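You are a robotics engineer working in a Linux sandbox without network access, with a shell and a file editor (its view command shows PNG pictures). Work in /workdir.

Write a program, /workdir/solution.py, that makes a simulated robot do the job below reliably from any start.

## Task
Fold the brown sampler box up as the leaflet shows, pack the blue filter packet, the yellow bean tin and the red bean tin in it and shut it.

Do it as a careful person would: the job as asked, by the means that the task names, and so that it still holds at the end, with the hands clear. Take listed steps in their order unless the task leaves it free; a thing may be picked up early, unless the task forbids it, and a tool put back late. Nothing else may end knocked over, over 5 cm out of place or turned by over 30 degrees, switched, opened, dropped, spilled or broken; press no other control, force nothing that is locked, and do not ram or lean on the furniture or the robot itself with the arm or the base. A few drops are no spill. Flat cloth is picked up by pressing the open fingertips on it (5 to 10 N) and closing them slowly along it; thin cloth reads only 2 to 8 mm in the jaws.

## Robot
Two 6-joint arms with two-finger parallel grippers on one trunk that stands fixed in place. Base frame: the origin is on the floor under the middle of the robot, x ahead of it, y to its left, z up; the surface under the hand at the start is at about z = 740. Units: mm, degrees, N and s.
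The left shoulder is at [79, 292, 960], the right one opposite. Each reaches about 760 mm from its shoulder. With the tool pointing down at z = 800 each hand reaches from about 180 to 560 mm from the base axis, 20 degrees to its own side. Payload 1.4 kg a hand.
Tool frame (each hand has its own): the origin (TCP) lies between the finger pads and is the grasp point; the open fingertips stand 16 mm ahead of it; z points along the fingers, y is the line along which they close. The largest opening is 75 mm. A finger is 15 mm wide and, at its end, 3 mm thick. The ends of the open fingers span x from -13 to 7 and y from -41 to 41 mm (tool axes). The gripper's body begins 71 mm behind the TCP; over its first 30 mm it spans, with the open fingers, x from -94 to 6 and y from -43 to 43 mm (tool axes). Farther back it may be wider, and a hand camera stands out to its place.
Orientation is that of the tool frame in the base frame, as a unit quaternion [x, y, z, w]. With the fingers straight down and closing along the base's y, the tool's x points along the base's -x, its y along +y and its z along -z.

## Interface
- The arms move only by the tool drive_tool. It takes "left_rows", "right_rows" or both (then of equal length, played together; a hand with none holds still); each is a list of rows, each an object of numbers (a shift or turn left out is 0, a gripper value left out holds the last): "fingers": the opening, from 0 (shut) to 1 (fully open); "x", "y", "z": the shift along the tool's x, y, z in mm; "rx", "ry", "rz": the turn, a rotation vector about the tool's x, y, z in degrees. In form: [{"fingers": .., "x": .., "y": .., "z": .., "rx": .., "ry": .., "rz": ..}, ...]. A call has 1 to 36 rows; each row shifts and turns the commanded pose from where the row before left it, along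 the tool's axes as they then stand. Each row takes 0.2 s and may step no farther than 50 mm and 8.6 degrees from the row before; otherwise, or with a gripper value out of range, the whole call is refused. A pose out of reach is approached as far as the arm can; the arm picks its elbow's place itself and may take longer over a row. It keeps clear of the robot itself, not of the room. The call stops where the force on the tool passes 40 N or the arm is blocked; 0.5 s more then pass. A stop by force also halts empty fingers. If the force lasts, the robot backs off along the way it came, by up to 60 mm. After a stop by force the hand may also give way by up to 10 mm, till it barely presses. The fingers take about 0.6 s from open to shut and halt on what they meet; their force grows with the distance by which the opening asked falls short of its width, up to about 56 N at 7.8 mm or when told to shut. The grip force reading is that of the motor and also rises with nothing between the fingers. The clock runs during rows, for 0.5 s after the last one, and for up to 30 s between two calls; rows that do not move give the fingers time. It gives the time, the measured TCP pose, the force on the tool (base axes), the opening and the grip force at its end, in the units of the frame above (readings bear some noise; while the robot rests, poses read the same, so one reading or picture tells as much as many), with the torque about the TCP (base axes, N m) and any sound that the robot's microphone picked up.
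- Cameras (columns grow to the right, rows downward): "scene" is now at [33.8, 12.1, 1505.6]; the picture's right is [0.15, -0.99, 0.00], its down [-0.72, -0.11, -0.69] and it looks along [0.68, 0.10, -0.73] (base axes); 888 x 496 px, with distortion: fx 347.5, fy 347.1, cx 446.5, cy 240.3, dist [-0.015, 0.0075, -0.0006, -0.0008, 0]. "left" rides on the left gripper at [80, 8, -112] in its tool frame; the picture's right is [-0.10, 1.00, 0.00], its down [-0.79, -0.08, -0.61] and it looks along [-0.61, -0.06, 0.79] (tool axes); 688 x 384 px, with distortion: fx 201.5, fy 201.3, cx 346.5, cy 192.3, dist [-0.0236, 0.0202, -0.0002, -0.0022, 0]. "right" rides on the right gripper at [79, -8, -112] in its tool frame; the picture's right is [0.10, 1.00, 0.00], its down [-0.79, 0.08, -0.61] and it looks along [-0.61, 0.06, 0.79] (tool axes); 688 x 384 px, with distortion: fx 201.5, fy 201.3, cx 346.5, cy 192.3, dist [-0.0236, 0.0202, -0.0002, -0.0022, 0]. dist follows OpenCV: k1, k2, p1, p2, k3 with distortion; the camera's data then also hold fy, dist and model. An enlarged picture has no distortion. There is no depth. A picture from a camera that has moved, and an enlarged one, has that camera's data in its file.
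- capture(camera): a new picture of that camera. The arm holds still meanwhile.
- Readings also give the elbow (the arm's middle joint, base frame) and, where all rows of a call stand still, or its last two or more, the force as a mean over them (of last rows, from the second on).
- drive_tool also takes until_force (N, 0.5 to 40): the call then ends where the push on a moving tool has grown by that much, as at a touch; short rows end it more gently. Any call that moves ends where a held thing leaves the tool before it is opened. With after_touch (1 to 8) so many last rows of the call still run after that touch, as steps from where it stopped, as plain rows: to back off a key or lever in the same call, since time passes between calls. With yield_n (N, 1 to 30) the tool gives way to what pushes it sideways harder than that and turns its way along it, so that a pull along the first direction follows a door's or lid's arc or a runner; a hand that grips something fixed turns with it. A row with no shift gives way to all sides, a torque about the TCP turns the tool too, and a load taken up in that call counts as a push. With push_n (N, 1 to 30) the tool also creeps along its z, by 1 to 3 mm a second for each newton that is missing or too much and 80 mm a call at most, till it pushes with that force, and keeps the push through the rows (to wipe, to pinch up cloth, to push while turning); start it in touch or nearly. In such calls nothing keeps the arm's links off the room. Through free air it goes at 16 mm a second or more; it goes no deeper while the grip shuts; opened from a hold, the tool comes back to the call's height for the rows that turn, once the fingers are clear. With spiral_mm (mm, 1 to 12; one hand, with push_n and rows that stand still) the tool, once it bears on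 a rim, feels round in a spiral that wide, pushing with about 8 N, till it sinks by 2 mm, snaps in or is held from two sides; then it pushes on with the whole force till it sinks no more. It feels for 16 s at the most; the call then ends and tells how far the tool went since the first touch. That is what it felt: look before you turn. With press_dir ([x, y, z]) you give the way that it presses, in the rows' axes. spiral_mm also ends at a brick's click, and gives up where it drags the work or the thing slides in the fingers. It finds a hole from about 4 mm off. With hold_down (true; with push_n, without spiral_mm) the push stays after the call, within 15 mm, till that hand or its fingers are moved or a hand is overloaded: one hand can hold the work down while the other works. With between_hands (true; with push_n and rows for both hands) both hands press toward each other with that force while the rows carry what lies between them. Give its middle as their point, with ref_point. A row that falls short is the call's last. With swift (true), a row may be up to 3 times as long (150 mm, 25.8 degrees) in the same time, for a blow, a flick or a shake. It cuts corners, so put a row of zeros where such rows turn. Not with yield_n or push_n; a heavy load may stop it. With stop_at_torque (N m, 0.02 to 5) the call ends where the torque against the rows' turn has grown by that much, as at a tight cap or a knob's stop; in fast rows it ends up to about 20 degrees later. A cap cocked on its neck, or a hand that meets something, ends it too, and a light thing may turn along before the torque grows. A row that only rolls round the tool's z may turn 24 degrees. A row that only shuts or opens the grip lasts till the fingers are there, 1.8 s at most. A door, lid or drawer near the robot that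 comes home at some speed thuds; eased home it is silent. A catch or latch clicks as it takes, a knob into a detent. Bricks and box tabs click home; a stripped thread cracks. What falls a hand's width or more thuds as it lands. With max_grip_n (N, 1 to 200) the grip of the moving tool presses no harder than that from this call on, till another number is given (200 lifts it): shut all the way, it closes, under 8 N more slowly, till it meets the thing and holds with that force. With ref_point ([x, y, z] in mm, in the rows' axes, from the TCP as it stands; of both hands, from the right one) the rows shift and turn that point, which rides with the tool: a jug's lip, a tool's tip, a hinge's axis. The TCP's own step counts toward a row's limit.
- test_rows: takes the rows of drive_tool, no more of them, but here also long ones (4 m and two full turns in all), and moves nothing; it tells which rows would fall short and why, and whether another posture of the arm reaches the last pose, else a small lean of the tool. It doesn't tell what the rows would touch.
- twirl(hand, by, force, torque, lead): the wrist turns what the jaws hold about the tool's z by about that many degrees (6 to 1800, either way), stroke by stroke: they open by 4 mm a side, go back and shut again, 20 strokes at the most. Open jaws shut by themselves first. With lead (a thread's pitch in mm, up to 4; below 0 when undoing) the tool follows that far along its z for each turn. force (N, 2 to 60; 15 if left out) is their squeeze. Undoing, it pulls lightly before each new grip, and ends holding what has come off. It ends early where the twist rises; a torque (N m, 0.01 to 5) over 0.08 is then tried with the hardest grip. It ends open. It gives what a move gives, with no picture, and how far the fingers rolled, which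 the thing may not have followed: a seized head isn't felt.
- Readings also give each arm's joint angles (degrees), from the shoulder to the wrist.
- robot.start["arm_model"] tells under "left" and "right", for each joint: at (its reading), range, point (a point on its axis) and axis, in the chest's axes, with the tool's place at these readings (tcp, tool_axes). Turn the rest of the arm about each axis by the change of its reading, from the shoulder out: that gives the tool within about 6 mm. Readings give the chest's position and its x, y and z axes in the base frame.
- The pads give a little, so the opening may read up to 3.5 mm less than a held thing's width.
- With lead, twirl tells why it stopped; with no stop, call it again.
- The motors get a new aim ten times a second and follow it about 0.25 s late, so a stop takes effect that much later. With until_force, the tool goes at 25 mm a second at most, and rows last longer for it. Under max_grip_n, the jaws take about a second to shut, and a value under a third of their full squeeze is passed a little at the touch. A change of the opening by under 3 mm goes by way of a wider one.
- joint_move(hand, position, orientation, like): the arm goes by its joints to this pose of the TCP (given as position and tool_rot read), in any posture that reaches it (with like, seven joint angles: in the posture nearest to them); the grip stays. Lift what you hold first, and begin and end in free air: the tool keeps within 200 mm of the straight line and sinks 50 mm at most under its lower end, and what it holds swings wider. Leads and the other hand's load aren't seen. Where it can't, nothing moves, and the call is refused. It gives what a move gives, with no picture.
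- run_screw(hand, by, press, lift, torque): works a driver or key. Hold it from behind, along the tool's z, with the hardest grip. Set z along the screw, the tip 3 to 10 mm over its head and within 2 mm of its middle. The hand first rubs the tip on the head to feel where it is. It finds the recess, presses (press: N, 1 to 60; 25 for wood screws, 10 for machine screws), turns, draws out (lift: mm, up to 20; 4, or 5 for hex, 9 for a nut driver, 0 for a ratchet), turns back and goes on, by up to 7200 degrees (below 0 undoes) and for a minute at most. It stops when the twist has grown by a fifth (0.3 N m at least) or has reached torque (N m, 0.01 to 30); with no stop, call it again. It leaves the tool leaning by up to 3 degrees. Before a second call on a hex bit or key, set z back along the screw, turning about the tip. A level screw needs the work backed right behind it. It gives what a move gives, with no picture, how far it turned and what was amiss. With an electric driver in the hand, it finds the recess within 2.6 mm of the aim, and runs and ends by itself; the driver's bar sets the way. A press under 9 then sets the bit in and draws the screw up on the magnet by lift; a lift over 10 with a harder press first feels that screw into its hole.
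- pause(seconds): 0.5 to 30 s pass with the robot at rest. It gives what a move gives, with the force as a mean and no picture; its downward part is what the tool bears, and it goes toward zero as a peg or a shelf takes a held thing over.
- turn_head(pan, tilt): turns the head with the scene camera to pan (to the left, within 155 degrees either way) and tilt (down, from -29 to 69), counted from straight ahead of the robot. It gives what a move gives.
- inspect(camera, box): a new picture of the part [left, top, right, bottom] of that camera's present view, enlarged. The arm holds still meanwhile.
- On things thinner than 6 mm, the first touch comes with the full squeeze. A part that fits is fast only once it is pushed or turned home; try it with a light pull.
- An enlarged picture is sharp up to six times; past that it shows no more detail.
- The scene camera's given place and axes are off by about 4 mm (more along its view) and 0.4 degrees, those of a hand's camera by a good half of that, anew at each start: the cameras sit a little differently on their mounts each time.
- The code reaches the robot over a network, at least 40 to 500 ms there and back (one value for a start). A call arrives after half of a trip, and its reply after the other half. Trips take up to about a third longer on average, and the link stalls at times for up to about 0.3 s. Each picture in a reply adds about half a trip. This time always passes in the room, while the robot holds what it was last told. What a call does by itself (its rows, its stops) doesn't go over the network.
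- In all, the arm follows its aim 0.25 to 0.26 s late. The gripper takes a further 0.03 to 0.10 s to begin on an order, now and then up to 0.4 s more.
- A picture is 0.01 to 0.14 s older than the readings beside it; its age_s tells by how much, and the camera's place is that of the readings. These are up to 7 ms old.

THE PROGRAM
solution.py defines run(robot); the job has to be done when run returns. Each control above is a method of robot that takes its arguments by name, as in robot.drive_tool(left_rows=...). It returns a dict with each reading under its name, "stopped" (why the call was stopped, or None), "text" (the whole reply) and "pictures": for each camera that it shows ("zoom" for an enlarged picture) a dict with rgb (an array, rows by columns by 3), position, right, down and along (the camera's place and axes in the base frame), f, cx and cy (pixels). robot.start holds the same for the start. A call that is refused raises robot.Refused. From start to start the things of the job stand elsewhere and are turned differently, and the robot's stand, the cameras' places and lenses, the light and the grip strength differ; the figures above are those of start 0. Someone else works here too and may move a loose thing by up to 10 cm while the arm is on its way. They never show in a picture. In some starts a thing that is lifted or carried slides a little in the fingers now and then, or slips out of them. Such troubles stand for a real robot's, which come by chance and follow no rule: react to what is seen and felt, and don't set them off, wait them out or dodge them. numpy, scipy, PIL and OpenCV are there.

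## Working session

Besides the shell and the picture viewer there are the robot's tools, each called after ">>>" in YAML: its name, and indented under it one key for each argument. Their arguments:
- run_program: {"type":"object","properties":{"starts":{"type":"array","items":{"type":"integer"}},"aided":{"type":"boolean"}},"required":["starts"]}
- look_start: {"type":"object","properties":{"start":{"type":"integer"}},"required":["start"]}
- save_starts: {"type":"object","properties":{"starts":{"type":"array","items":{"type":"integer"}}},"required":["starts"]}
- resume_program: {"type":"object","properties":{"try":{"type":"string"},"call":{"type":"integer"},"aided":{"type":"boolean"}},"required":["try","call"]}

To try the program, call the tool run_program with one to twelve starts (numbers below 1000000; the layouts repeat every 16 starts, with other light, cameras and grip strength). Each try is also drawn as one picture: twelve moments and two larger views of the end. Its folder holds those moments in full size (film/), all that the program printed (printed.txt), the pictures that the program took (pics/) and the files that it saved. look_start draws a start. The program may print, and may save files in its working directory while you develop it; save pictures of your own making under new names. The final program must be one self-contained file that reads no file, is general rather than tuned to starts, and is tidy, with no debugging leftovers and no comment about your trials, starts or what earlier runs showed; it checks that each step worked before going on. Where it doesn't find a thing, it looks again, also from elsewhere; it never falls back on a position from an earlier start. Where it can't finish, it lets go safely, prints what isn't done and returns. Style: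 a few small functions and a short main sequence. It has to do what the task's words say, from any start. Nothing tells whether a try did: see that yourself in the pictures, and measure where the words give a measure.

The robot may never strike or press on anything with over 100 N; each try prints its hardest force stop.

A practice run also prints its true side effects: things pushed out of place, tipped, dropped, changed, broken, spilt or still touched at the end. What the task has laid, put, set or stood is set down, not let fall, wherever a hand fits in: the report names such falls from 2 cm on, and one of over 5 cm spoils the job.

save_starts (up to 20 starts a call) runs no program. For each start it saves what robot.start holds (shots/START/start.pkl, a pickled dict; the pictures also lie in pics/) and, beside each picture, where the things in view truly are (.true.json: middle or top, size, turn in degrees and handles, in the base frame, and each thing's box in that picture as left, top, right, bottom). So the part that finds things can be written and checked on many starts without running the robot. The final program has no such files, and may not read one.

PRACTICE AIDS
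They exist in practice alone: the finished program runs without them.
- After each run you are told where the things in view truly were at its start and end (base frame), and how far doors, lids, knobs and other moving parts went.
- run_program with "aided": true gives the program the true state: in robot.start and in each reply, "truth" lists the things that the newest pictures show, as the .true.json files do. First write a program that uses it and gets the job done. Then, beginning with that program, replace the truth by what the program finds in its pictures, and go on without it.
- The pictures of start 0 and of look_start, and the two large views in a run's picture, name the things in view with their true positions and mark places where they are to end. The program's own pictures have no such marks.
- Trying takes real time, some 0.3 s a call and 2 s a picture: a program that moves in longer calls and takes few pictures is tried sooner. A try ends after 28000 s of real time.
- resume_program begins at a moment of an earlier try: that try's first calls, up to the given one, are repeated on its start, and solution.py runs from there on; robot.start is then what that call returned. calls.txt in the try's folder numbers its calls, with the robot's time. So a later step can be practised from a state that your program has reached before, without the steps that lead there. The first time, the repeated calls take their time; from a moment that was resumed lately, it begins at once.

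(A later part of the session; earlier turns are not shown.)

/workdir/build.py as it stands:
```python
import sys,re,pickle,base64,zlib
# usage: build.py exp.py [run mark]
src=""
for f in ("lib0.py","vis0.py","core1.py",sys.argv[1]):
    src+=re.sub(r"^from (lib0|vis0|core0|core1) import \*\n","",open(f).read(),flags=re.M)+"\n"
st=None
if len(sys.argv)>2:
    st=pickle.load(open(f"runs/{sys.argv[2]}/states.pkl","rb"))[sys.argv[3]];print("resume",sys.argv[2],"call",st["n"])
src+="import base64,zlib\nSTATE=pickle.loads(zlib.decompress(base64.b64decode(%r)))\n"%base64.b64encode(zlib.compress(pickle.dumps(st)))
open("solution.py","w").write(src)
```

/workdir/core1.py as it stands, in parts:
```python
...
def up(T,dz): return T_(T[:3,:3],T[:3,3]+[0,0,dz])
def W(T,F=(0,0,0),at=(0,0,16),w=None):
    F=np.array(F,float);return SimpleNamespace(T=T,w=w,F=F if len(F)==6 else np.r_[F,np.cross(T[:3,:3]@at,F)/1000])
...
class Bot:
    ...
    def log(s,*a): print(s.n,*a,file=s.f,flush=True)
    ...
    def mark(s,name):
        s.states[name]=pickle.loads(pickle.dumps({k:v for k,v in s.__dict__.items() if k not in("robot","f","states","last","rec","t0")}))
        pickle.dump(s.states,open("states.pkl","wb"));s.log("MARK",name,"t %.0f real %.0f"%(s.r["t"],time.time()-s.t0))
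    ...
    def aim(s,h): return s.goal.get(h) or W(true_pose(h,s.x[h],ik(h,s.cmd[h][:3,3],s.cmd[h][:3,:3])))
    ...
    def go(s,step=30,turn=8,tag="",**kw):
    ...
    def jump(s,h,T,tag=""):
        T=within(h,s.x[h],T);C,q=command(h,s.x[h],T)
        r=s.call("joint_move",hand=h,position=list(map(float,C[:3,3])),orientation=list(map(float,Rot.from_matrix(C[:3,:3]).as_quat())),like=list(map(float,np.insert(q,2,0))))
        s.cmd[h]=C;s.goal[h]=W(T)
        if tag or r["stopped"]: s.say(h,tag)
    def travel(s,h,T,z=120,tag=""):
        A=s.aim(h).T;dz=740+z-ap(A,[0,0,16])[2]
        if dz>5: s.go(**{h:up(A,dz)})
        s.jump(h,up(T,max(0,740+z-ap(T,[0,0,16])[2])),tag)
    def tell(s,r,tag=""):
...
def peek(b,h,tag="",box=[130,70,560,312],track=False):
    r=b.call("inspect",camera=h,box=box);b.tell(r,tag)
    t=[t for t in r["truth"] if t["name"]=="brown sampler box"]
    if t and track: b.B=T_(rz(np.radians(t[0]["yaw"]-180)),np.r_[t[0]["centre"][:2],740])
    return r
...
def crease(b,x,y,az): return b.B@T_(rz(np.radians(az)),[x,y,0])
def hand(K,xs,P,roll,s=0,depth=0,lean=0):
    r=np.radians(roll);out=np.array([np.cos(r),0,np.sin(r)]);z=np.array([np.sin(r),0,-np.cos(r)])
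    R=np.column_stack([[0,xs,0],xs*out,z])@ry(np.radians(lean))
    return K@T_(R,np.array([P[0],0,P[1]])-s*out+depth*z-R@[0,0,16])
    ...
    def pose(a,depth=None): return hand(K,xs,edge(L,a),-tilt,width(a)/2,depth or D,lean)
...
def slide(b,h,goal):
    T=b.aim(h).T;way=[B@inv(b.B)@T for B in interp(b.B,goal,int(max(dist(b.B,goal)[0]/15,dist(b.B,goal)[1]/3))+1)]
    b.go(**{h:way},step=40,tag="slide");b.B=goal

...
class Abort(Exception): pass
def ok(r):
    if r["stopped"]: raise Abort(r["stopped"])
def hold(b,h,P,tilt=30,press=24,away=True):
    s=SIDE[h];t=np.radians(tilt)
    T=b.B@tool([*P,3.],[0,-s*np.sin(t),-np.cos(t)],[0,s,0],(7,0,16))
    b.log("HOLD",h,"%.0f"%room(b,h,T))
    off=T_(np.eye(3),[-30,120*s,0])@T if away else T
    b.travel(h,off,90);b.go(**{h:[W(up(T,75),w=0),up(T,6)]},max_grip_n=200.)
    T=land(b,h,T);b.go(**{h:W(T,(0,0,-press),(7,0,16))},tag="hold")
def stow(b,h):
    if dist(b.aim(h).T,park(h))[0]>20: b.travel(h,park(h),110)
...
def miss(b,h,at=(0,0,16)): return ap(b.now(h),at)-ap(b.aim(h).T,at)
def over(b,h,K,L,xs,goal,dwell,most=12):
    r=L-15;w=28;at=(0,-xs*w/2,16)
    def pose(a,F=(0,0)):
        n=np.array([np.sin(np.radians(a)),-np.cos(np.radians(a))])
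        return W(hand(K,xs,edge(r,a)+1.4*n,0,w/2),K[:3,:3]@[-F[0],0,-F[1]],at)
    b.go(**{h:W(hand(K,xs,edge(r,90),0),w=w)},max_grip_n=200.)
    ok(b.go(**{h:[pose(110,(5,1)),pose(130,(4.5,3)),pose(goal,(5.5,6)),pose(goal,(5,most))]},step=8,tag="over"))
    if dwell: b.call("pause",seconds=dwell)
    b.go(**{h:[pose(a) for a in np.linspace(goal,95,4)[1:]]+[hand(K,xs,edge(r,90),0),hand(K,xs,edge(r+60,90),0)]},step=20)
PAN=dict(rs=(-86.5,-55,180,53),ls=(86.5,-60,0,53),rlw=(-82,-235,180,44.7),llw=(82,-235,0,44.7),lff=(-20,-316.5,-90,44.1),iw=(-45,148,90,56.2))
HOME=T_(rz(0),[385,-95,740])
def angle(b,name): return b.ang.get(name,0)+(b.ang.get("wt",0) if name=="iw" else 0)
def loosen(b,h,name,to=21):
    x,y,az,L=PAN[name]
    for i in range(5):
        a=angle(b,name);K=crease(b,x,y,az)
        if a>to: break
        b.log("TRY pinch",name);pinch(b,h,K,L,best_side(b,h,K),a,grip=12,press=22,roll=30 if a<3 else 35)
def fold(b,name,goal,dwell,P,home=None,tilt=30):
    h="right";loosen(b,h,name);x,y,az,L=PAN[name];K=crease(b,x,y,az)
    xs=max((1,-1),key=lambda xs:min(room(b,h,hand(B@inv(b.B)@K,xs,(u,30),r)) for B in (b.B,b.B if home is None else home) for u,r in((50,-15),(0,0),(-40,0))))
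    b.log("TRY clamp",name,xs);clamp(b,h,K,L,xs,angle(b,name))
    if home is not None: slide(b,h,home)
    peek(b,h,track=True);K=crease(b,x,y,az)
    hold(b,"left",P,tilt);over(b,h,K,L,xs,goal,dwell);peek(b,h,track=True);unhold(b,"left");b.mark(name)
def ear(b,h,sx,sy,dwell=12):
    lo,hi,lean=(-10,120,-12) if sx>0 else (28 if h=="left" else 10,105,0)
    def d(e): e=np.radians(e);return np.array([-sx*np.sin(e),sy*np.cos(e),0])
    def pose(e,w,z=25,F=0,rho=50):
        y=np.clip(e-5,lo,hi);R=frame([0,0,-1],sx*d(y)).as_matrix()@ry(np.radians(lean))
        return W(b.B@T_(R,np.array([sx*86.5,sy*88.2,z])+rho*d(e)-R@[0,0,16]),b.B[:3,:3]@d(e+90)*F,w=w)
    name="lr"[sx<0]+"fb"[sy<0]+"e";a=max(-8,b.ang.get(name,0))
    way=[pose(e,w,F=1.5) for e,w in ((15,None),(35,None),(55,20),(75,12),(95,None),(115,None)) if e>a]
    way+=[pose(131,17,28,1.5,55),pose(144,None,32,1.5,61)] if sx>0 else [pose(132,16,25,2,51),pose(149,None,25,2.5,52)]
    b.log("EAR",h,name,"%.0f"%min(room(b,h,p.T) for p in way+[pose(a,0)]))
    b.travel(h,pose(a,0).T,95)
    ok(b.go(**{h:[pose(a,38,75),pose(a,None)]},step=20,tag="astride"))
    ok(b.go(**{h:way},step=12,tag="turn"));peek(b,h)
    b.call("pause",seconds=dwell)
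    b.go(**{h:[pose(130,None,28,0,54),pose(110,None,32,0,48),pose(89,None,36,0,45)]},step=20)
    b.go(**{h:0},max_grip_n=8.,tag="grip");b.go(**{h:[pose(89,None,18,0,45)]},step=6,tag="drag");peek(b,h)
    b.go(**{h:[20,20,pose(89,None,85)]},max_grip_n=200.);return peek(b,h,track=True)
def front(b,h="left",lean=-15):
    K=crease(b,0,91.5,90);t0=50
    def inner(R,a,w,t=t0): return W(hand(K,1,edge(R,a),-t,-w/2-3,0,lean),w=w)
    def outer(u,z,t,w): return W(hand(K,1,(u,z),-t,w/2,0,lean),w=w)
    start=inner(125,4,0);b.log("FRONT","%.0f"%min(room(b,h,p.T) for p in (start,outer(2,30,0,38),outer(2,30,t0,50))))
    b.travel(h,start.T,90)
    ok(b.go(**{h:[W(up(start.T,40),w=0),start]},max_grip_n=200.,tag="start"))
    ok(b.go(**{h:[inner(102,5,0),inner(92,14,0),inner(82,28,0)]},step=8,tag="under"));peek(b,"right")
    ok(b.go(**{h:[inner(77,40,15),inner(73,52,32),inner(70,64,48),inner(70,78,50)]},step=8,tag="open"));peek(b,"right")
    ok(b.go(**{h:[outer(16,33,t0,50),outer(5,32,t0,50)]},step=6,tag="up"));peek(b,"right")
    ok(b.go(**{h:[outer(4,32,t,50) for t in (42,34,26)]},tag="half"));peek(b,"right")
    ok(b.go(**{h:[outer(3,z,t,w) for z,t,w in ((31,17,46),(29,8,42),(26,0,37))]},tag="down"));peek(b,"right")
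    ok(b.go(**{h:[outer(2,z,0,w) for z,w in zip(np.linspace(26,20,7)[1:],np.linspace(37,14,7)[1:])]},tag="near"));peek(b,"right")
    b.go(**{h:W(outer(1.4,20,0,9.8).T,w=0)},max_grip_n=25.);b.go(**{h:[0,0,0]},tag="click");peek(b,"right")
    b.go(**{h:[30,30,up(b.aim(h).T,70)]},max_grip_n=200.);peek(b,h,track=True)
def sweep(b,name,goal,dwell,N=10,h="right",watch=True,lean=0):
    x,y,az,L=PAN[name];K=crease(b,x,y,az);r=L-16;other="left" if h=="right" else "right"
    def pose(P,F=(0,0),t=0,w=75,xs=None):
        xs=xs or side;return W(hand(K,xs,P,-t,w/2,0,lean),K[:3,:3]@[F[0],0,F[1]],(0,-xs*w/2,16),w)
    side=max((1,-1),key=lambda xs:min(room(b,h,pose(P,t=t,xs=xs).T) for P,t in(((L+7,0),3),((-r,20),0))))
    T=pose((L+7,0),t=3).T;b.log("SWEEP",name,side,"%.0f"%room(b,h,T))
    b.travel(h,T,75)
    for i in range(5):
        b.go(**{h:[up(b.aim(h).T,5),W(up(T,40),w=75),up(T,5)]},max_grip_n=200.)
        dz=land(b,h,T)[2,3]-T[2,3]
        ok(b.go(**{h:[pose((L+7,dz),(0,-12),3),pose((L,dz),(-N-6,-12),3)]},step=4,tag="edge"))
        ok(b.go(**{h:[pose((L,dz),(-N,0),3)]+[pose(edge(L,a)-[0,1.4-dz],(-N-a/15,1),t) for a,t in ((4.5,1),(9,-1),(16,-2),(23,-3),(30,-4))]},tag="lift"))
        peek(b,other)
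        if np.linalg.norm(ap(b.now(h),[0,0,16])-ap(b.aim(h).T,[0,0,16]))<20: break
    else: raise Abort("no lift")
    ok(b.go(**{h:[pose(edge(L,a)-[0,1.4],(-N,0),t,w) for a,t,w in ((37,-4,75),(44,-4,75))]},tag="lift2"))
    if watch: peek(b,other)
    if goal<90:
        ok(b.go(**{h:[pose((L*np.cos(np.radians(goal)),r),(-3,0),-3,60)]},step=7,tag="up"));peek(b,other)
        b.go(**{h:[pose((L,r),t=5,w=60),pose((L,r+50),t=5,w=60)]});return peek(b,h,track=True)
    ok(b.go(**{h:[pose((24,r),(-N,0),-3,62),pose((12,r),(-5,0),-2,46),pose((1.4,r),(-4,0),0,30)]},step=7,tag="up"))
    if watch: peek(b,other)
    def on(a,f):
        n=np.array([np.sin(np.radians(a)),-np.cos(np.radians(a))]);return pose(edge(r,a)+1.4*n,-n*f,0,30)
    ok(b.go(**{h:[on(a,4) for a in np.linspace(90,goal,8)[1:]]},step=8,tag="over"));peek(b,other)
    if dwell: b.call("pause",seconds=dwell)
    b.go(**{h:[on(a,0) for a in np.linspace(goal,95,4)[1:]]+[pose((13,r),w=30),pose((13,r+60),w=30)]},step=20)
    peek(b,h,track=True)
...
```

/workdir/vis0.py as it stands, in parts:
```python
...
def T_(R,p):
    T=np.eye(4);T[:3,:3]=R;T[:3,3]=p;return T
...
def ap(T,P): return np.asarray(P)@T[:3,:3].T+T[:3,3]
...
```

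```bash
cd /workdir; ./lg HOLD | grep -v -e raise -e " clamp" -e TRY
```

```text
76 HOLD left 58
84 hold l tip [42.  50.3  1.4] e [-3.   1.  -0.7] 1.0 F [ 0  1 27] w 0.0 g 39.8 
86 over r tip [-37.9 -54.8  25.1] e [2.3 0.2 3.5] 0.5 F [-3  0 18] w 28.2 g 0.5 
89    SEE  ls=1.3 rbe=-14.2 rfe=-14.3 rs=87.9 | [-0.  0.  1.] 1 0
91 MARK rs t 163 real 147
103    SEE  ls=16.2 rbe=-14.2 rfe=-14.3 rs=87.6 | [-2.  0.  1.] 0 0
115    SEE  ls=29.6 rbe=-14.2 rfe=-14.3 rs=87.2 | [-5.  0.  1.] 0 0
118 grip r tip [111.9 -59.4  18.7] e [-0.8  0.6 10.7] 0.8 F [ 6 -1 10] w 13.7 g 19.7 
121    SEE  ls=87.1 rbe=-14.2 rfe=-14.3 rs=87.1 | [-5.  0.  3.] 0 1
121 HOLD left 64
127 hold l tip [-38.3  50.4   3.2] e [-3.3  1.1 -1.2] 0.6 F [-1  1 25] w 0.0 g 40.3 
129 over r tip [ 39.5 -60.4  24. ] e [-0.8 -0.4  2.3] 0.5 F [ 3 -2 17] w 28.1 g 1.2 
132    SEE  lbe=-14.5 lfe=-14.6 ls=87.9 rbe=-14.2 rfe=-14.2 rs=87.1 | [-1. -1.  1.] -1 0
134 MARK ls t 250 real 308
143    SEE  iw=3.1 lbe=-14.5 lfe=-14.6 ls=87.8 rbe=-14.2 rfe=-14.2 rs=87.1 wt=3.5 | [-0.1  3.   2. ] 0 0
152    SEE  iw=10.0 lbe=-14.5 lfe=-14.6 ls=87.7 rbe=-14.2 rfe=-14.2 rs=87.0 wt=5.1 | [ 1.1 -4.   2. ] 0 0
161    SEE  iw=16.7 lbe=-14.5 lfe=-14.5 ls=87.6 rbe=-14.1 rfe=-14.2 rs=87.0 wt=5.7 | [  0.2 -10.    2. ] 1 0
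161 MARK iw t 300 real 394
161 HOLD right 43
168 hold r tip [ -1.6 -45.9   3.7] e [-1.6 -1.4 -0.5] 0.8 F [-1 -2 23] w 0.1 g 36.6 
168 MARK held t 310 real 407
168 EAR left lfe 12
170 astride l tip [ 92.4 137.7  25.8] e [-1.1 -0.   0.8] 0.3 F [0 0 1] w 37.9 g 0.1 
171 turn l tip [54.1 38.3 32.3] e [ 3.5 -0.5  0.3] 0.6 F [-7  6  1] w 17.2 g 0.5 
172    SEE  iw=16.7 lbe=-14.5 lfe=138.1 ls=79.8 rbe=-14.1 rfe=-14.2 rs=87.0 wt=5.7 | [0. 0. 1.] 0 0
175 grip l tip [40.1 90.8 35.6] e [-1.4  1.9 -0.4] 0.6 F [ 2 -3  2] w 2.4 g 10.9 
176 drag l tip [33.8 91.9 26.3] e [-7.7  2.9  8.3] 1.7 F [-1 -1 11] w 2.7 g 9.1 
177    SEE  iw=16.7 lbe=-14.5 lfe=84.5 ls=92.0 rbe=-14.1 rfe=-14.2 rs=87.0 wt=5.7 | [0. 0. 1.] 0 0
179    SEE  iw=16.7 lbe=-14.5 lfe=82.4 ls=88.2 rbe=-14.1 rfe=-14.2 rs=87.0 wt=5.7 | [0. 0. 1.] 0 0
179 EAR left rfe 15
182 astride l tip [-93.7 138.7  25.5] e [-0.2  1.   0.5] 0.3 F [0 0 2] w 37.9 g 0.0 
183 turn l tip [-61.6  42.1  27.1] e [-1.9 -1.5  2.1] 0.9 F [1 3 2] w 15.9 g 0.3 
184    SEE  iw=16.7 lbe=-14.5 lfe=82.4 ls=88.2 rbe=-14.1 rfe=145.4 rs=82.6 wt=5.7 | [0. 0. 1.] 0 0
187 grip l tip [-42.1  91.4  35.6] e [-0.6  2.4 -0.4] 1.0 F [ 4 -3  0] w 2.3 g 51.3 
188 drag l tip [-35.2  89.6  27.9] e [6.3 0.6 9.9] 1.4 F [ 4  0 12] w 2.8 g 9.3 
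189    SEE  iw=16.7 lbe=-14.4 lfe=82.4 ls=88.2 rbe=-14.1 rfe=84.1 rs=92.0 wt=5.7 | [0. 0. 1.] 0 0
191    SEE  iw=16.7 lbe=-14.4 lfe=82.4 ls=88.2 rbe=-14.1 rfe=84.1 rs=88.2 wt=5.7 | [0. 0. 1.] 0 0
191 MARK ears t 371 real 534
191 FRONT 43
193 start l tip [ -2.4 219.6   7.8] e [-2.4  1.4  0. ] 0.6 F [-2  0  3] w 0.0 g 39.7 
194 under l tip [ -0.5 169.5  33.4] e [-0.5  3.6 -4.2] 0.9 F [ 1  2 -2] w 0.0 g 40.0 
195    SEE  fw=9.8 iw=30.4 lbe=-14.4 lfe=82.4 ls=88.2 rbe=-14.1 rfe=84.1 rs=88.2 wt=14.3 | [0. 0. 1.] 0 0
196 open l tip [ -0.5 122.3  51.7] e [-0.5 -1.8  3.2] 1.0 F [0 3 3] w 49.5 g 0.0 
197    SEE  fw=53.1 iw=47.5 lbe=-14.4 lfe=84.2 ls=85.7 rbe=-14.1 rfe=85.4 rs=87.0 wt=23.3 | [0. 0. 1.] 0 0
198 up l tip [-0.5 78.7 54.5] e [-0.5 -1.8  3.3] 1.1 F [-2  2  2] w 49.5 g 0.8 
199    SEE  fw=89.1 iw=38.6 lbe=-14.4 lfe=89.5 ls=84.8 rbe=-14.1 rfe=89.5 rs=86.4 wt=18.6 | [0. 0. 1.] 0 0
200 half l tip [-0.8 71.6 46.1] e [-0.8 -1.4  3.1] 0.6 F [-3  4  5] w 49.1 g 0.1 
201    SEE  fw=90.6 iw=49.0 lbe=-14.4 lfe=92.6 ls=84.8 rbe=-14.1 rfe=92.1 rs=86.3 wt=40.5 | [0. 0. 1.] 0 0
202 down l tip [-0.2 73.2 30.9] e [-0.2 -2.8  4.9] 0.8 F [-3  4  4] w 36.6 g 0.9 
203    SEE  fw=90.6 iw=69.0 lbe=-14.4 lfe=93.6 ls=86.4 rbe=-14.1 rfe=93.7 rs=86.4 wt=61.9 | [0. 0. 1.] 0 0
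204 near l tip [ 1.2 85.4 22.6] e [ 1.2 -1.1  2.6] 0.4 F [2 0 4] w 14.2 g 2.8 
205    SEE  fw=89.8 iw=107.3 lbe=-14.4 lfe=90.0 ls=87.8 rbe=-14.1 rfe=90.0 rs=87.8 wt=63.1 | [0. 0. 1.] 0 0
207 click l tip [ 1.2 87.6 21.5] e [ 1.2 -0.4  1.5] 0.4 F [-3  3  0] w 8.5 g 33.9 
208    SEE  fw=90.3 iw=115.5 lbe=-14.4 lfe=89.8 ls=88.1 rbe=-14.1 rfe=89.8 rs=88.1 wt=64.3 | [0. 0. 1.] 0 0
210    SEE  fw=51.5 iw=65.2 lbe=-14.4 lfe=85.7 ls=88.0 rbe=-14.1 rfe=87.1 rs=88.0 wt=35.7 | [0. 0. 1.] 0 0
210 MARK front t 396 real 597
```

```bash
cd /workdir; python3 - <<'EOF'
s=open("core1.py").read()
a=s.index('    ok(b.go(**{h:[outer(4,32,t,50)');e=s.index("def sweep(b")
s=s[:a]+'''    def roll(phi,s,t,f,u=3):
        c,n=np.cos(np.radians(phi)),np.sin(np.radians(phi));P=np.array([-7-s*c-1.4*n,54.4-s*n+1.4*c]);w=(u-P[0])/np.cos(np.radians(t))
        return W(hand(K,1,P,-t,-w/2,0,lean),(0,0,-f),w=w)
    ok(b.go(**{h:[roll(-22,26,45,2),roll(-10,19,38,4),roll(0,15,30,6)]},step=6,tag="half"));peek(b,"right")
    ok(b.go(**{h:[roll(*p) for p in((12,17,23,7),(25,20,16,7),(40,24,8,6))]},step=6,tag="down"));peek(b,"right")
    ok(b.go(**{h:[roll(*p) for p in((52,28,2,5),(62,31,0,4),(71,34,0,4),(79,37,0,4),(85,39,0,4))]},step=6,tag="near"));peek(b,"right")
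    b.go(**{h:W(outer(1.4,14,0,9.8).T,(0,0,-4),w=0)},max_grip_n=15.);b.go(**{h:[0,0,W(outer(1.4,11,0,9.8).T,(0,0,-12))]},tag="click");peek(b,"right")
    b.go(**{h:[W(outer(1.4,18,0,9.8).T,w=35),35,35]},max_grip_n=200.);peek(b,"right")
def grasp_front(b,h="left",lean=-15,press=12):
    T=hand(crease(b,0,91.5,90),1,(-3.5,20),0,0,0,lean)
    b.go(**{h:[T,0]},max_grip_n=200.);b.go(**{h:W(T,(0,0,-press))},tag="front held")
'''+s[e:]
s=s.replace('''        s.jump(h,up(T,max(0,740+z-ap(T,[0,0,16])[2])),tag)''','''        T=up(T,max(0,740+z-ap(T,[0,0,16])[2]))
        try: s.jump(h,T,tag)
        except s.robot.Refused: s.log("no jump");s.go(**{h:T})''')
s=s.replace('''lo,hi,lean=(-10,120,-12) if sx>0 else (28 if h=="left" else 10,105,0)''','''lo,hi,lean={(1,1):(-10,120,-12),(-1,1):(28,105,0),(1,-1):(-10,120,0),(-1,-1):(10,105,-15)}[sx,sy]''')
s=s.replace("rlw=(-82,-235,180,44.7),llw=(82,-235,0,44.7)","rlw=(-82,-265,180,44.7),llw=(82,-268,0,44.7)")
s=s.replace("b.go(**{h:[pose(a) for a in np.linspace(goal,95,4)[1:]]","b.go(**{h:[pose(a) for a in np.linspace(goal,100,4)[1:]]")
s=s.replace("ok(b.go(**{h:[pose(110,(5,1)),pose(130,(4.5,3)),pose(goal,(5.5,6)),pose(goal,(5,most))]},step=8,tag=\"over\"))",
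"ok(b.go(**{h:[pose(110,(5,1)),pose(130,(4.5,3))]+([pose(goal,(5.5,6)),pose(goal,(5,most))] if L>50 else [pose(150,(3,4)),pose(goal,(1,5))])},step=8,tag=\"over\"))\n    if L<50: peek(b,h)")
open("core1.py","w").write(s)
EOF
cat > e12.py <<'EOF'
def main(b):
    b.go(right=75)
    fold(b,"rs",150,15,(45,55),HOME,35)
    fold(b,"ls",150,15,(-35,55),None,35)
    if min(b.ang["rs"],b.ang["ls"])<78: return
    loosen(b,"right","iw",14);b.mark("iw")
    hold(b,"right",(0,-50),38,away=False);b.mark("held")
    ear(b,"left",1,1)
    ear(b,"left",-1,1);b.mark("ears")
    if min(b.ang["rfe"],b.ang["lfe"])<55: return
    front(b);b.mark("front")
    if b.ang["fw"]<88 or b.ang["iw"]+b.ang["wt"]<170: return
    grasp_front(b)
    T=b.aim("right").T;b.go(right=[T,up(T,90)])
    ear(b,"right",-1,-1);ear(b,"right",1,-1);b.mark("back")
    b.go(right=up(b.aim("right").T,40),left=up(b.aim("left").T,2))
    stow(b,"right")
    slide(b,"left",T_(np.eye(3),[385,15,740]));b.go(left=[35,35,up(b.aim("left").T,70)]);peek(b,"left",track=True);stow(b,"left");b.mark("moved")
    fold(b,"rlw",172,0,(45,-165),None,35)
    fold(b,"llw",172,0,(-35,-165),None,35)
    fold(b,"lff",172,10,(0,-165),None,35)
EOF
python3 build.py e12.py 006_start6 cal
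```

```text
resume 006_start6 call 48
```

>>> resume_program:
  try: "006_start6"
  call: 48
  aided: true

```text
start 6: the program ran to its end; ended at 367 s after 142 calls; force stops 1, the hardest at 46 N; side effects: sampler is still touched; picture: runs/043_start6/film.png
truly, at the start (base frame, mm): brown sampler box middle [429.0, -128.0, 741.0], turned 177.0 degrees; blue filter packet middle [647.0, -15.0, 749.0], turned -3.0 degrees; brown sampler box inside top [429.0, -130.0, 743.0], turned 177.0 degrees; yellow bean tin middle [262.0, 92.0, 750.0], turned 103.0 degrees; red bean tin middle [657.0, 79.0, 750.0], turned -140.0 degrees; brown sampler box right side middle [316.0, -122.0, 741.0], turned to 0.0 degrees (shut 90.0, open 0.0); brown sampler box right back ear middle [310.0, -239.0, 741.0], turned to 0.0 degrees (shut 90.0, open 0.0); brown sampler box back wall middle [423.0, -246.0, 741.0], turned to -0.0 degrees (shut 90.0, open 0.0); brown sampler box right front ear middle [323.0, -5.0, 741.0], turned to -0.0 degrees (shut 90.0, open 0.0); brown sampler box front wall middle [436.0, -10.0, 741.0], turned to -0.0 degrees (shut 90.0, open 0.0); brown sampler box left side middle [542.0, -135.0, 741.0], turned to 0.0 degrees (shut 90.0, open 0.0); brown sampler box left back ear middle [535.0, -252.0, 741.0], turned to 0.0 degrees (shut 90.0, open 0.0); brown sampler box right lid wing middle [313.0, -357.0, 741.0], turned to 0.0 degrees (shut 90.0, open 0.0); brown sampler box inner wall middle [439.0, 49.0, 741.0], turned to -0.0 degrees (shut 90.0, open 0.0); brown sampler box wall top middle [438.0, 20.0, 741.0], turned to -0.0 degrees (shut 90.0, open 0.0); brown sampler box lid middle [416.0, -359.0, 741.0], turned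 to 0.0 degrees (shut 90.0, open 0.0)
truly, at the end (base frame, mm): brown sampler box middle [376.0, -117.0, 741.0], turned 177.0 degrees; blue filter packet middle [647.0, -15.0, 749.0], turned -3.0 degrees; brown sampler box inside top [376.0, -118.0, 743.0], turned 177.0 degrees; yellow bean tin middle [262.0, 92.0, 750.0], turned 103.0 degrees; red bean tin middle [657.0, 79.0, 750.0], turned -140.0 degrees; brown sampler box inner wall middle [385.0, 60.0, 748.0], turned to 9.0 degrees (shut 90.0, open 0.0); brown sampler box wall top middle [384.0, 31.0, 742.0], turned to 4.0 degrees (shut 90.0, open 0.0); brown sampler box back wall middle [370.0, -235.0, 742.0], turned to 0.2 degrees (shut 90.0, open 0.0); brown sampler box front wall middle [382.0, 1.0, 742.0], turned to 0.0 degrees (shut 90.0, open 0.0); brown sampler box right side middle [288.0, -112.0, 768.0], turned to 87.1 degrees (shut 90.0, open 0.0); brown sampler box left side middle [463.0, -121.0, 768.0], turned to 89.6 degrees (shut 90.0, open 0.0); brown sampler box right front ear middle [322.0, -23.0, 769.0], turned to 84.0 degrees (shut 90.0, open 0.0); brown sampler box right back ear middle [276.0, -229.0, 768.0], turned to -12.1 degrees (shut 90.0, open 0.0); brown sampler box left front ear middle [438.0, -28.0, 768.0], turned to 82.7 degrees (shut 90.0, open 0.0); brown sampler box left back ear middle [467.0, -237.0, 768.0], turned to -20.6 degrees (shut 90.0, open 0.0); brown sampler box lid middle [364.0, -348.0, 742.0], turned to -0.2 degrees (shut 90.0, open 0.0)
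truly, parts that move: brown sampler box right side turns from 90 (shut) to 0 (open) degrees: 0 at the start, 0 to 145.9 on the way, 87.1 at the end; brown sampler box right back ear turns from 90 (shut) to 0 (open) degrees: 0 at the start, -27 to 0.2 on the way, -12.1 at the end; brown sampler box back wall turns from 90 (shut) to 0 (open) degrees: -0 at the start, -1 to 0.4 on the way, 0.2 at the end; brown sampler box right front ear turns from 90 (shut) to 0 (open) degrees: -0 at the start, -27 to 143.5 on the way, 84 at the end; brown sampler box front wall turns from 90 (shut) to 0 (open) degrees: -0 at the start, -0.2 to 0.9 on the way, 0 at the end; brown sampler box left side turns from 90 (shut) to 0 (open) degrees: 0 at the start, 0 to 150.2 on the way, 89.6 at the end; brown sampler box left back ear turns from 90 (shut) to 0 (open) degrees: 0 at the start, -42.3 to 0.2 on the way, -20.6 at the end; brown sampler box right lid wing turns from 90 (shut) to 0 (open) degrees: 0 at the start, 0 to 0.4 on the way, 0.4 at the end
```

```bash
cd /workdir; ./lg "MARK ears" | grep -v -e raise -e " clamp " | sed 's/lbe=-1[0-9.]* //; s/rbe=-1[0-9.]* //'
```

```text
181 MARK ears t 355 real 502
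181 FRONT 43
183 start l tip [ -1.6 218.3   8.1] e [-1.6  0.2  0.3] 0.2 F [-2  1  3] w 0.0 g 40.0 
184 under l tip [  3.  184.8  25.6] e [  3.   18.9 -12. ] 5.1 F [-2 18  8] w 0.0 g 39.7 
185    SEE  iw=26.8 lbe=-20.6 lfe=82.7 ls=89.7 rfe=84.0 rs=87.2 wt=9.4 | [ 1.1 -6.   1. ] -1 0
186 open l tip [  5.9 165.6  13.1] e [  5.9  41.5 -35.3] 12.9 F [-2 21  1] w 51.1 g 7.2 
187    SEE  iw=2.4 lbe=-20.6 lfe=82.7 ls=89.6 rfe=84.0 rs=87.1 | [  2.2 -13.    1. ] -2 0
188 up! l tip [ 10.7 158.1  13.1] e [0. 0. 0.] 0.0 F [0 4 8] w 53.9 g 0.1 stopped in row 6 (left hand): the force on the tool passed i
188 ABORT stopped in row 6 (left hand): the force on the tool passed its limit at 46 N (the readings are from after the stop); the commanded pose is now the measured one
189    SEE  iw=9.0 lbe=-20.6 lfe=82.7 ls=89.6 rfe=84.0 rs=87.1 wt=4.0 | [  3.3 -19.9   1. ] -2 0
190    SEE  iw=9.0 lbe=-20.6 lfe=82.7 ls=89.6 rfe=84.0 rs=87.1 wt=4.0 | [  3.3 -19.9   1. ] -2 0
```

```bash
cd /workdir; python3 - <<'EOF'
s=open("core1.py").read()
s=s.replace('start=inner(125,4,0);','a=np.radians(angle(b,"iw"));R=56.5+53.4*np.cos(a)-(53.4*np.sin(a)-8)/1.5-1\n    start=inner(121,3.3,0);')
s=s.replace('''    ok(b.go(**{h:[inner(102,5,0),inner(92,14,0),inner(82,28,0)]},step=8,tag="under"));peek(b,"right")''',
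'''    ok(b.go(**{h:[inner(R,4,0),inner(R-1,12,0),inner(R-5,22,0),inner(R-12,31,0)]},step=6,tag="under"));peek(b,"right")
    if np.linalg.norm(miss(b,h))>10: raise Abort("stuck")''')
s=s.replace("[inner(77,40,15),inner(73,52,32)","[inner(79,41,13),inner(73,52,32)")
open("core1.py","w").write(s)
EOF
sed -i 's/"iw",14/"iw",17/' e12.py; python3 build.py e12.py 006_start6 cal
```

```text
resume 006_start6 call 48
```

>>> resume_program:
  try: "006_start6"
  call: 48
  aided: true

```text
start 6: the program ran to its end; ended at 399 s after 162 calls; force stops 0; side effects: sampler is still touched; sampler inner is still touched; picture: runs/044_start6/film.png
truly, at the start (base frame, mm): brown sampler box middle [429.0, -128.0, 741.0], turned 177.0 degrees; blue filter packet middle [647.0, -15.0, 749.0], turned -3.0 degrees; brown sampler box inside top [429.0, -130.0, 743.0], turned 177.0 degrees; yellow bean tin middle [262.0, 92.0, 750.0], turned 103.0 degrees; red bean tin middle [657.0, 79.0, 750.0], turned -140.0 degrees; brown sampler box right side middle [316.0, -122.0, 741.0], turned to 0.0 degrees (shut 90.0, open 0.0); brown sampler box right back ear middle [310.0, -239.0, 741.0], turned to 0.0 degrees (shut 90.0, open 0.0); brown sampler box back wall middle [423.0, -246.0, 741.0], turned to -0.0 degrees (shut 90.0, open 0.0); brown sampler box right front ear middle [323.0, -5.0, 741.0], turned to -0.0 degrees (shut 90.0, open 0.0); brown sampler box front wall middle [436.0, -10.0, 741.0], turned to -0.0 degrees (shut 90.0, open 0.0); brown sampler box left side middle [542.0, -135.0, 741.0], turned to 0.0 degrees (shut 90.0, open 0.0); brown sampler box left back ear middle [535.0, -252.0, 741.0], turned to 0.0 degrees (shut 90.0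, open 0.0); brown sampler box right lid wing middle [313.0, -357.0, 741.0], turned to 0.0 degrees (shut 90.0, open 0.0); brown sampler box inner wall middle [439.0, 49.0, 741.0], turned to -0.0 degrees (shut 90.0, open 0.0); brown sampler box wall top middle [438.0, 20.0, 741.0], turned to -0.0 degrees (shut 90.0, open 0.0); brown sampler box lid middle [416.0, -359.0, 741.0], turned to 0.0 degrees (shut 90.0, open 0.0)
truly, at the end (base frame, mm): brown sampler box middle [378.0, -110.0, 741.0], turned 179.0 degrees; blue filter packet middle [647.0, -15.0, 749.0], turned -3.0 degrees; brown sampler box inside top [378.0, -111.0, 743.0], turned 179.0 degrees; yellow bean tin middle [262.0, 92.0, 750.0], turned 103.0 degrees; red bean tin middle [657.0, 79.0, 750.0], turned -140.0 degrees; brown sampler box inner wall middle [379.0, -34.0, 777.0], turned to 109.0 degrees (shut 90.0, open 0.0); brown sampler box front wall middle [380.0, -17.0, 768.0], turned to 88.4 degrees (shut 90.0, open 0.0); brown sampler box wall top middle [380.0, -19.0, 797.0], turned to 42.4 degrees (shut 90.0, open 0.0); brown sampler box right front ear middle [321.0, -20.0, 769.0], turned to 89.4 degrees (shut 90.0, open 0.0); brown sampler box back wall middle [377.0, -228.0, 742.0], turned to 0.2 degrees (shut 90.0, open 0.0); brown sampler box left front ear middle [438.0, -22.0, 769.0], turned to 89.4 degrees (shut 90.0, open 0.0); brown sampler box right side middle [291.0, -108.0, 768.0], turned to 87.8 degrees (shut 90.0, open 0.0); brown sampler box left side middle [466.0, -111.0, 768.0], turned to 87.8 degrees (shut 90.0, open 0.0); brown sampler box right back ear middle [282.0, -225.0, 768.0], turned to -14.6 degrees (shut 90.0, open 0.0); brown sampler box left back ear middle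 [471.0, -228.0, 768.0], turned to -13.2 degrees (shut 90.0, open 0.0); brown sampler box lid middle [375.0, -341.0, 742.0], turned to -0.3 degrees (shut 90.0, open 0.0)
truly, parts that move: brown sampler box right side turns from 90 (shut) to 0 (open) degrees: 0 at the start, 0 to 147.6 on the way, 87.8 at the end; brown sampler box right back ear turns from 90 (shut) to 0 (open) degrees: 0 at the start, -31.2 to 0.1 on the way, -14.6 at the end; brown sampler box back wall turns from 90 (shut) to 0 (open) degrees: -0 at the start, -0.4 to 0.3 on the way, 0.2 at the end; brown sampler box right front ear turns from 90 (shut) to 0 (open) degrees: -0 at the start, -31.2 to 146 on the way, 89.4 at the end; brown sampler box front wall turns from 90 (shut) to 0 (open) degrees: -0 at the start, -0.6 to 90.5 on the way, 88.4 at the end; brown sampler box left side turns from 90 (shut) to 0 (open) degrees: 0 at the start, 0 to 147 on the way, 87.8 at the end; brown sampler box left back ear turns from 90 (shut) to 0 (open) degrees: 0 at the start, -28.5 to 0.1 on the way, -13.2 at the end; brown sampler box right lid wing turns from 90 (shut) to 0 (open) degrees: 0 at the start, 0 to 0.1 on the way, 0.1 at the end
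```

```bash
cd /workdir; ./lg "MARK ears" | grep -v -e raise -e " clamp " | sed 's/lbe=-[0-9.]* //; s/rbe=-[0-9.]* //'
```

```text
191 MARK ears t 374 real 579
191 FRONT 45
193 start l tip [ -2.  216.8   5.6] e [-2.   2.6 -0.5] 0.5 F [-1  0  2] w 0.0 g 40.0 
194 under l tip [ -0.4 168.1  36.8] e [-0.4  3.9 -4.8] 0.8 F [-1  3 -2] w 0.0 g 40.0 
195    SEE  fw=10.9 iw=37.8 lfe=82.7 ls=87.9 rfe=84.4 rs=88.3 wt=10.6 | [ 0. -0.  1.] 0 0
196 open l tip [ -0.  123.6  50.1] e [-0.  -0.5  1.7] 0.6 F [-3  3  2] w 50.6 g 0.0 
197    SEE  fw=49.7 iw=60.2 lfe=83.8 ls=86.0 rfe=85.2 rs=87.3 wt=16.8 | [ 0. -0.  1.] 0 0
198 up l tip [ 0.1 79.6 54.3] e [ 0.1 -0.8  3.2] 0.9 F [-3  3  3] w 50.7 g 0.4 
199    SEE  fw=86.3 iw=50.7 lfe=89.1 ls=84.9 rfe=89.2 rs=86.6 wt=13.2 | [ 0. -0.  1.] 0 0
200 half l tip [ 0.6 82.7 48.7] e [0.6 0.7 0.1] 0.2 F [ 1 -1  6] w 29.7 g 0.2 
201    SEE  fw=90.5 iw=86.0 lfe=90.6 ls=84.9 rfe=90.0 rs=86.5 wt=14.4 | [ 0. -0.  1.] 0 0
202 down l tip [-1.3 78.6 37.1] e [-1.3 -1.2 -0.9] 0.6 F [-2  2  5] w 29.7 g 1.1 
203    SEE  fw=88.3 iw=113.0 lfe=89.4 ls=84.9 rfe=89.4 rs=86.5 wt=16.7 | [ 0. -0.  1.] 0 0
204 near l tip [ 2.1 81.9 34.1] e [ 2.1 -5.2 18.5] 1.4 F [-4  3 28] w 16.8 g 25.5 
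205    SEE  fw=90.4 iw=125.0 lfe=89.9 ls=86.6 rfe=89.9 rs=86.8 wt=34.9 | [ 0. -0.  1.] 0 0
207 click l tip [ 1.6 85.3 16.3] e [ 1.6 -2.7  5.3] 0.5 F [ 0  0 19] w 9.3 g 12.7 
208    SEE  fw=90.5 iw=120.8 lfe=90.0 ls=87.6 rfe=90.0 rs=87.6 wt=58.4 | [ 0. -0.  1.] 0 0
210    SEE  fw=88.4 iw=109.1 lfe=89.4 ls=87.8 rfe=89.5 rs=87.8 wt=42.4 | [ 0. -0.  1.] 0 0
210 MARK front t 399 real 646
```

```bash
cd /workdir; python3 - <<'EOF'
s=open("core1.py").read()
a=s.index('    ok(b.go(**{h:[inner(R,4,0)');e=s.index("    b.go(**{h:W(outer(1.4,14,0,9.8).T")
s=s[:a]+'''    ok(b.go(**{h:[inner(R,4,0),inner(R-1,12,0),inner(R-2,22,0),inner(R-2,34,0)]},step=8,tag="under"));peek(b,"right")
    if np.linalg.norm(miss(b,h))>10: raise Abort("stuck")
    ok(b.go(**{h:[inner(R-2,48,0),inner(R-2,62,20),inner(R-2,76,20),inner(R-2,88,20)]},step=12,tag="arc"));peek(b,"right")
    ok(b.go(**{h:[inner(R-3,72,20),inner(R-6,58,20),inner(73,52,20)]},step=12,tag="back"));peek(b,"right")
    ok(b.go(**{h:[inner(73,66,20),inner(73,80,20),inner(73,94,20)]},step=12,tag="up"));peek(b,"right")
    def roll(wt,iw,s,t,f,u=3):
        d=lambda a:np.array([-np.sin(np.radians(a)),np.cos(np.radians(a))])
        P=[0,54.4]+7*d(wt)+s*d(wt+iw)+1.4*d(wt+iw-90);w=max(20*(t>0),(u-P[0])/np.cos(np.radians(t)));F=f*(d(wt+iw+90)+.5*d(wt+iw))
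        return W(hand(K,1,P,-t,-w/2,0,lean),K[:3,:3]@[F[0]*(F[0]<0),0,F[1]],w=w)
    ok(b.go(**{h:[roll(12,30,14,50,4),roll(35,32,18,48,6)]},step=6,tag="one"));peek(b,"right")
    ok(b.go(**{h:[roll(58,36,23,35,5)]},step=6,tag="half"));peek(b,"right")
    ok(b.go(**{h:[roll(78,44,28,18,5),roll(88,58,32,5,4)]},step=6,tag="down"));peek(b,"right")
    ok(b.go(**{h:[roll(90,72,35,0,4),roll(90,84,39,0,4)]},step=4,tag="near"));peek(b,"right")
'''+s[e:]
s=s.replace("b.go(**{h:[W(outer(1.4,18,0,9.8).T,w=35),35,35]}","b.go(**{h:[W(outer(1.4,18,0,9.8).T,w=28),28,28]}")
open("core1.py","w").write(s)
EOF
python3 build.py e12.py 006_start6 cal
```

```text
resume 006_start6 call 48
```

>>> resume_program:
  try: "006_start6"
  call: 48
  aided: true

```text
start 6: the program ran to its end; ended at 394 s after 161 calls; force stops 2, the hardest at 40 N; side effects: sampler is still touched; sampler front is still touched; sampler inner is still touched; picture: runs/045_start6/film.png
truly, at the start (base frame, mm): brown sampler box middle [429.0, -128.0, 741.0], turned 177.0 degrees; blue filter packet middle [647.0, -15.0, 749.0], turned -3.0 degrees; brown sampler box inside top [429.0, -130.0, 743.0], turned 177.0 degrees; yellow bean tin middle [262.0, 92.0, 750.0], turned 103.0 degrees; red bean tin middle [657.0, 79.0, 750.0], turned -140.0 degrees; brown sampler box right side middle [316.0, -122.0, 741.0], turned to 0.0 degrees (shut 90.0, open 0.0); brown sampler box right back ear middle [310.0, -239.0, 741.0], turned to 0.0 degrees (shut 90.0, open 0.0); brown sampler box back wall middle [423.0, -246.0, 741.0], turned to -0.0 degrees (shut 90.0, open 0.0); brown sampler box right front ear middle [323.0, -5.0, 741.0], turned to -0.0 degrees (shut 90.0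, open 0.0); brown sampler box front wall middle [436.0, -10.0, 741.0], turned to -0.0 degrees (shut 90.0, open 0.0); brown sampler box left side middle [542.0, -135.0, 741.0], turned to 0.0 degrees (shut 90.0, open 0.0); brown sampler box left back ear middle [535.0, -252.0, 741.0], turned to 0.0 degrees (shut 90.0, open 0.0); brown sampler box right lid wing middle [313.0, -357.0, 741.0], turned to 0.0 degrees (shut 90.0, open 0.0); brown sampler box inner wall middle [439.0, 49.0, 741.0], turned to -0.0 degrees (shut 90.0, open 0.0); brown sampler box wall top middle [438.0, 20.0, 741.0], turned to -0.0 degrees (shut 90.0, open 0.0); brown sampler box lid middle [416.0, -359.0, 741.0], turned to 0.0 degrees (shut 90.0, open 0.0)
truly, at the end (base frame, mm): brown sampler box middle [388.0, -98.0, 741.0], turned -180.0 degrees; blue filter packet middle [647.0, -15.0, 749.0], turned -3.0 degrees; brown sampler box inside top [388.0, -99.0, 743.0], turned -180.0 degrees; yellow bean tin middle [262.0, 92.0, 750.0], turned 103.0 degrees; red bean tin middle [657.0, 79.0, 750.0], turned -140.0 degrees; brown sampler box wall top middle [388.0, -7.0, 797.0], turned to 46.2 degrees (shut 90.0, open 0.0); brown sampler box inner wall middle [388.0, -29.0, 782.0], turned to 86.3 degrees (shut 90.0, open 0.0); brown sampler box front wall middle [388.0, -5.0, 768.0], turned to 87.8 degrees (shut 90.0, open 0.0); brown sampler box right front ear middle [328.0, -9.0, 771.0], turned to 89.3 degrees (shut 90.0, open 0.0); brown sampler box back wall middle [388.0, -216.0, 742.0], turned to 0.2 degrees (shut 90.0, open 0.0); brown sampler box left front ear middle [447.0, -9.0, 771.0], turned to 89.3 degrees (shut 90.0, open 0.0); brown sampler box right side middle [299.0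, -98.0, 768.0], turned to 84.8 degrees (shut 90.0, open 0.0); brown sampler box left side middle [477.0, -98.0, 768.0], turned to 84.8 degrees (shut 90.0, open 0.0); brown sampler box right back ear middle [295.0, -215.0, 768.0], turned to -7.1 degrees (shut 90.0, open 0.0); brown sampler box left back ear middle [485.0, -214.0, 767.0], turned to -15.5 degrees (shut 90.0, open 0.0); brown sampler box lid middle [388.0, -329.0, 742.0], turned to -0.3 degrees (shut 90.0, open 0.0)
truly, parts that move: brown sampler box right side turns from 90 (shut) to 0 (open) degrees: 0 at the start, 0 to 143.2 on the way, 84.8 at the end; brown sampler box right back ear turns from 90 (shut) to 0 (open) degrees: 0 at the start, -19.5 to 0.1 on the way, -7.1 at the end; brown sampler box back wall turns from 90 (shut) to 0 (open) degrees: -0 at the start, -1.3 to 0.5 on the way, 0.2 at the end; brown sampler box right front ear turns from 90 (shut) to 0 (open) degrees: -0 at the start, -19.5 to 142.9 on the way, 89.3 at the end; brown sampler box front wall turns from 90 (shut) to 0 (open) degrees: -0 at the start, -0.2 to 90.8 on the way, 87.8 at the end; brown sampler box left side turns from 90 (shut) to 0 (open) degrees: 0 at the start, 0 to 147.9 on the way, 84.8 at the end; brown sampler box left back ear turns from 90 (shut) to 0 (open) degrees: 0 at the start, -32.6 to 0.1 on the way, -15.5 at the end; brown sampler box right lid wing turns from 90 (shut) to 0 (open) degrees: 0 at the start, 0 to 0.4 on the way, 0.4 at the end
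```

```bash
cd /workdir; ./lg "MARK ears" | grep -v -e raise -e " clamp " | sed 's/lbe=-[0-9.]* //; s/rbe=-[0-9.]* //; s/[lr]fe=[89][0-9.]* //g'
```

```text
192 MARK ears t 373 real 583
192 FRONT 44
194 start l tip [ -1.1 215.3   7.3] e [-1.1  1.   1.3] 0.3 F [0 0 2] w 0.0 g 39.2 
195 under l tip [ -1.7 175.4  47.4] e [-1.7  2.9 -5. ] 0.8 F [-2  0 -3] w 0.0 g 40.3 
196    SEE  fw=14.7 iw=26.9 ls=88.4 rs=85.5 wt=13.1 | [0. 0. 1.] 0 0
197 arc l tip [ -1.1 105.   85.6] e [-1.1  1.8 -1.2] 0.3 F [-3  3  1] w 20.1 g 0.0 
198    SEE  fw=65.6 iw=30.8 ls=85.2 rs=84.7 wt=15.2 | [0. 0. 1.] 0 0
199 back l tip [  0.2 145.5  48.6] e [ 0.2  0.7 -0.4] 0.4 F [-1  2  3] w 20.1 g 0.0 
200    SEE  fw=45.1 iw=21.5 ls=85.2 rs=84.7 wt=9.5 | [0. 0. 1.] 0 0
201 up l tip [-0.7 96.9 62.8] e [-0.7  2.1 -1.5] 0.4 F [-3  4  3] w 20.2 g 0.0 
202    SEE  fw=83.4 iw=21.4 ls=83.6 rs=84.2 wt=10.1 | [0. 0. 1.] 0 0
203 one l tip [-1.5 79.7 59.4] e [-1.5 -3.3  3.7] 1.0 F [0 2 5] w 35.1 g 0.5 
204    SEE  fw=90.6 iw=32.9 ls=83.6 rs=84.2 wt=17.6 | [0. 0. 1.] 0 0
205 half l tip [-2.4 75.9 48.6] e [-2.4 -2.6  1.8] 1.2 F [-3  2  5] w 39.1 g 1.1 
206    SEE  fw=90.8 iw=40.5 ls=83.6 rs=84.1 wt=38.8 | [0. 0. 1.] 0 0
207 down! l tip [-3.1 77.2 36.4] e [0. 0. 0.] 0.0 F [0 1 4] w 27.7 g 5.0 stopped in row 5 (left hand): the held thing left the tool; 
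207 ABORT stopped in row 5 (left hand): the held thing left the tool; the commanded pose is now the measured one
208    SEE  fw=87.0 iw=82.1 ls=84.8 rs=84.7 wt=45.3 | [0. 0. 1.] 0 0
209    SEE  fw=87.8 iw=86.3 ls=84.8 rs=84.8 wt=46.2 | [0. 0. 1.] 0 0
```

```bash
cd /workdir; grep -h -e press -e " hold " runs/045_start6/log.txt runs/044_start6/log.txt | cut -c1-110; grep -e " cal " runs/006_start6/log.txt | cut -c1-250;  grep -e " half" -e " one" -A1 runs/045_start6/log.txt | cut -c1-170
```

```text
54 press r tip [-108.   -51.6   -0. ] e [ 1.   3.4 -0.3] 0.8 F [ 1  1 22] w 74.6 g 0.2 
64 press r tip [-107.4  -52.2    0. ] e [1.4 2.8 0.1] 0.5 F [ 1  0 23] w 75.3 g 0.0 
84 hold l tip [42.6 49.7  1.8] e [-2.4  0.4 -1.6] 0.9 F [-1  1 26] w 0.0 g 39.4 
98 press r tip [111.  -58.9   1.1] e [2.  1.1 0.1] 0.7 F [ 4  1 24] w 74.2 g 0.0 
110 press r tip [107.7 -59.    0.2] e [0.7 1.  1.2] 0.3 F [ 1  1 24] w 74.5 g 0.0 
127 hold l tip [-37.1  50.1   4.2] e [-2.1  0.9 -0.4] 0.5 F [ 1  0 23] w 0.0 g 0.1 
138 press r tip [-44.6 178.4   5.9] e [0.4 4.6 2.5] 1.2 F [ 1 -1 24] w 74.8 g 0.1 
147 press r tip [-45.1 177.2   6. ] e [-0.1  3.9  2.1] 1.4 F [-1  0 24] w 74.7 g 0.0 
157 press r tip [-44.9 175.3   5.6] e [0.1 3.3 2.6] 1.3 F [ 0 -2 25] w 74.5 g 0.1 
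169 hold r tip [ -1.6 -45.9   3.3] e [-1.6 -1.4 -0.6] 0.5 F [ 1 -2 27] w 0.0 g 37.8 
54 press r tip [-108.7  -51.6    0.3] e [0.3 3.4 0.6] 0.8 F [-2  2 26] w 75.1 g 0.2 
64 press r tip [-108.2  -52.     0.1] e [ 0.5  3.  -0.1] 0.7 F [-2  2 23] w 75.2 g 0.1 
84 hold l tip [42.1 50.4  0.8] e [-2.9  1.1 -0.9] 0.7 F [ 0  0 26] w 0.0 g 40.4 
98 press r tip [110.7 -59.    0.3] e [1.7 1.  0.4] 0.7 F [ 3  1 24] w 73.9 g 0.0 
109 press r tip [108.2 -59.4   0.3] e [ 1.4  0.6 -0. ] 0.3 F [ 0  0 23] w 74.8 g 0.0 
126 hold l tip [-37.5  51.8   2. ] e [-2.5  2.5 -1.1] 0.8 F [-2  1 26] w 0.0 g 39.6 
138 press r tip [-44.4 178.3   6.3] e [0.6 4.5 2. ] 1.3 F [ 1  0 24] w 74.6 g 0.1 
147 press r tip [-45.6 177.3   6.4] e [-0.6  4.   2.2] 1.2 F [ 0 -4 26] w 74.6 g 0.0 
157 press r tip [-44.7 174.7   6. ] e [0.3 3.4 2.4] 1.2 F [ 2  1 24] w 74.7 g 0.1 
168 hold r tip [ -1.7 -46.9   3.5] e [-1.7 -2.4 -0.6] 0.8 F [ 0 -1 25] w 0.1 g 38.1 
26 cal left [-0.5 -0.8  0.2 -1.  -0.8  1.5 -2.7  0.8 -4.9  2.7  0.3 -0.2  0.1 -0.  -0. ] [0.3 0.6 1.6 0.7 0.5 1. ]
47 cal right [-0.5 -1.5  1.2 -0.7 -0.7  1.4  3.7  0.2 -3.5 -0.2  0.7 -2.1  0.   0.1  0. ] [0.8 0.5 0.8 1.9 1.5 0.8]
203 one l tip [-1.5 79.7 59.4] e [-1.5 -3.3  3.7] 1.0 F [0 2 5] w 35.1 g 0.5 
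204    SEE  fw=90.6 iw=32.9 lbe=-15.5 lfe=91.3 ls=83.6 rbe=-7.1 rfe=91.1 rs=84.2 wt=17.6 | [0. 0. 1.] 0 0
205 half l tip [-2.4 75.9 48.6] e [-2.4 -2.6  1.8] 1.2 F [-3  2  5] w 39.1 g 1.1 
206    SEE  fw=90.8 iw=40.5 lbe=-15.5 lfe=93.6 ls=83.6 rbe=-7.1 rfe=93.5 rs=84.1 wt=38.8 | [0. 0. 1.] 0 0
--
207 ABORT stopped in row 5 (left hand): the held thing left the tool; the commanded pose is now the measured one
208    SEE  fw=87.0 iw=82.1 lbe=-15.5 lfe=89.2 ls=84.8 rbe=-7.1 rfe=89.2 rs=84.7 wt=45.3 | [0. 0. 1.] 0 0
```

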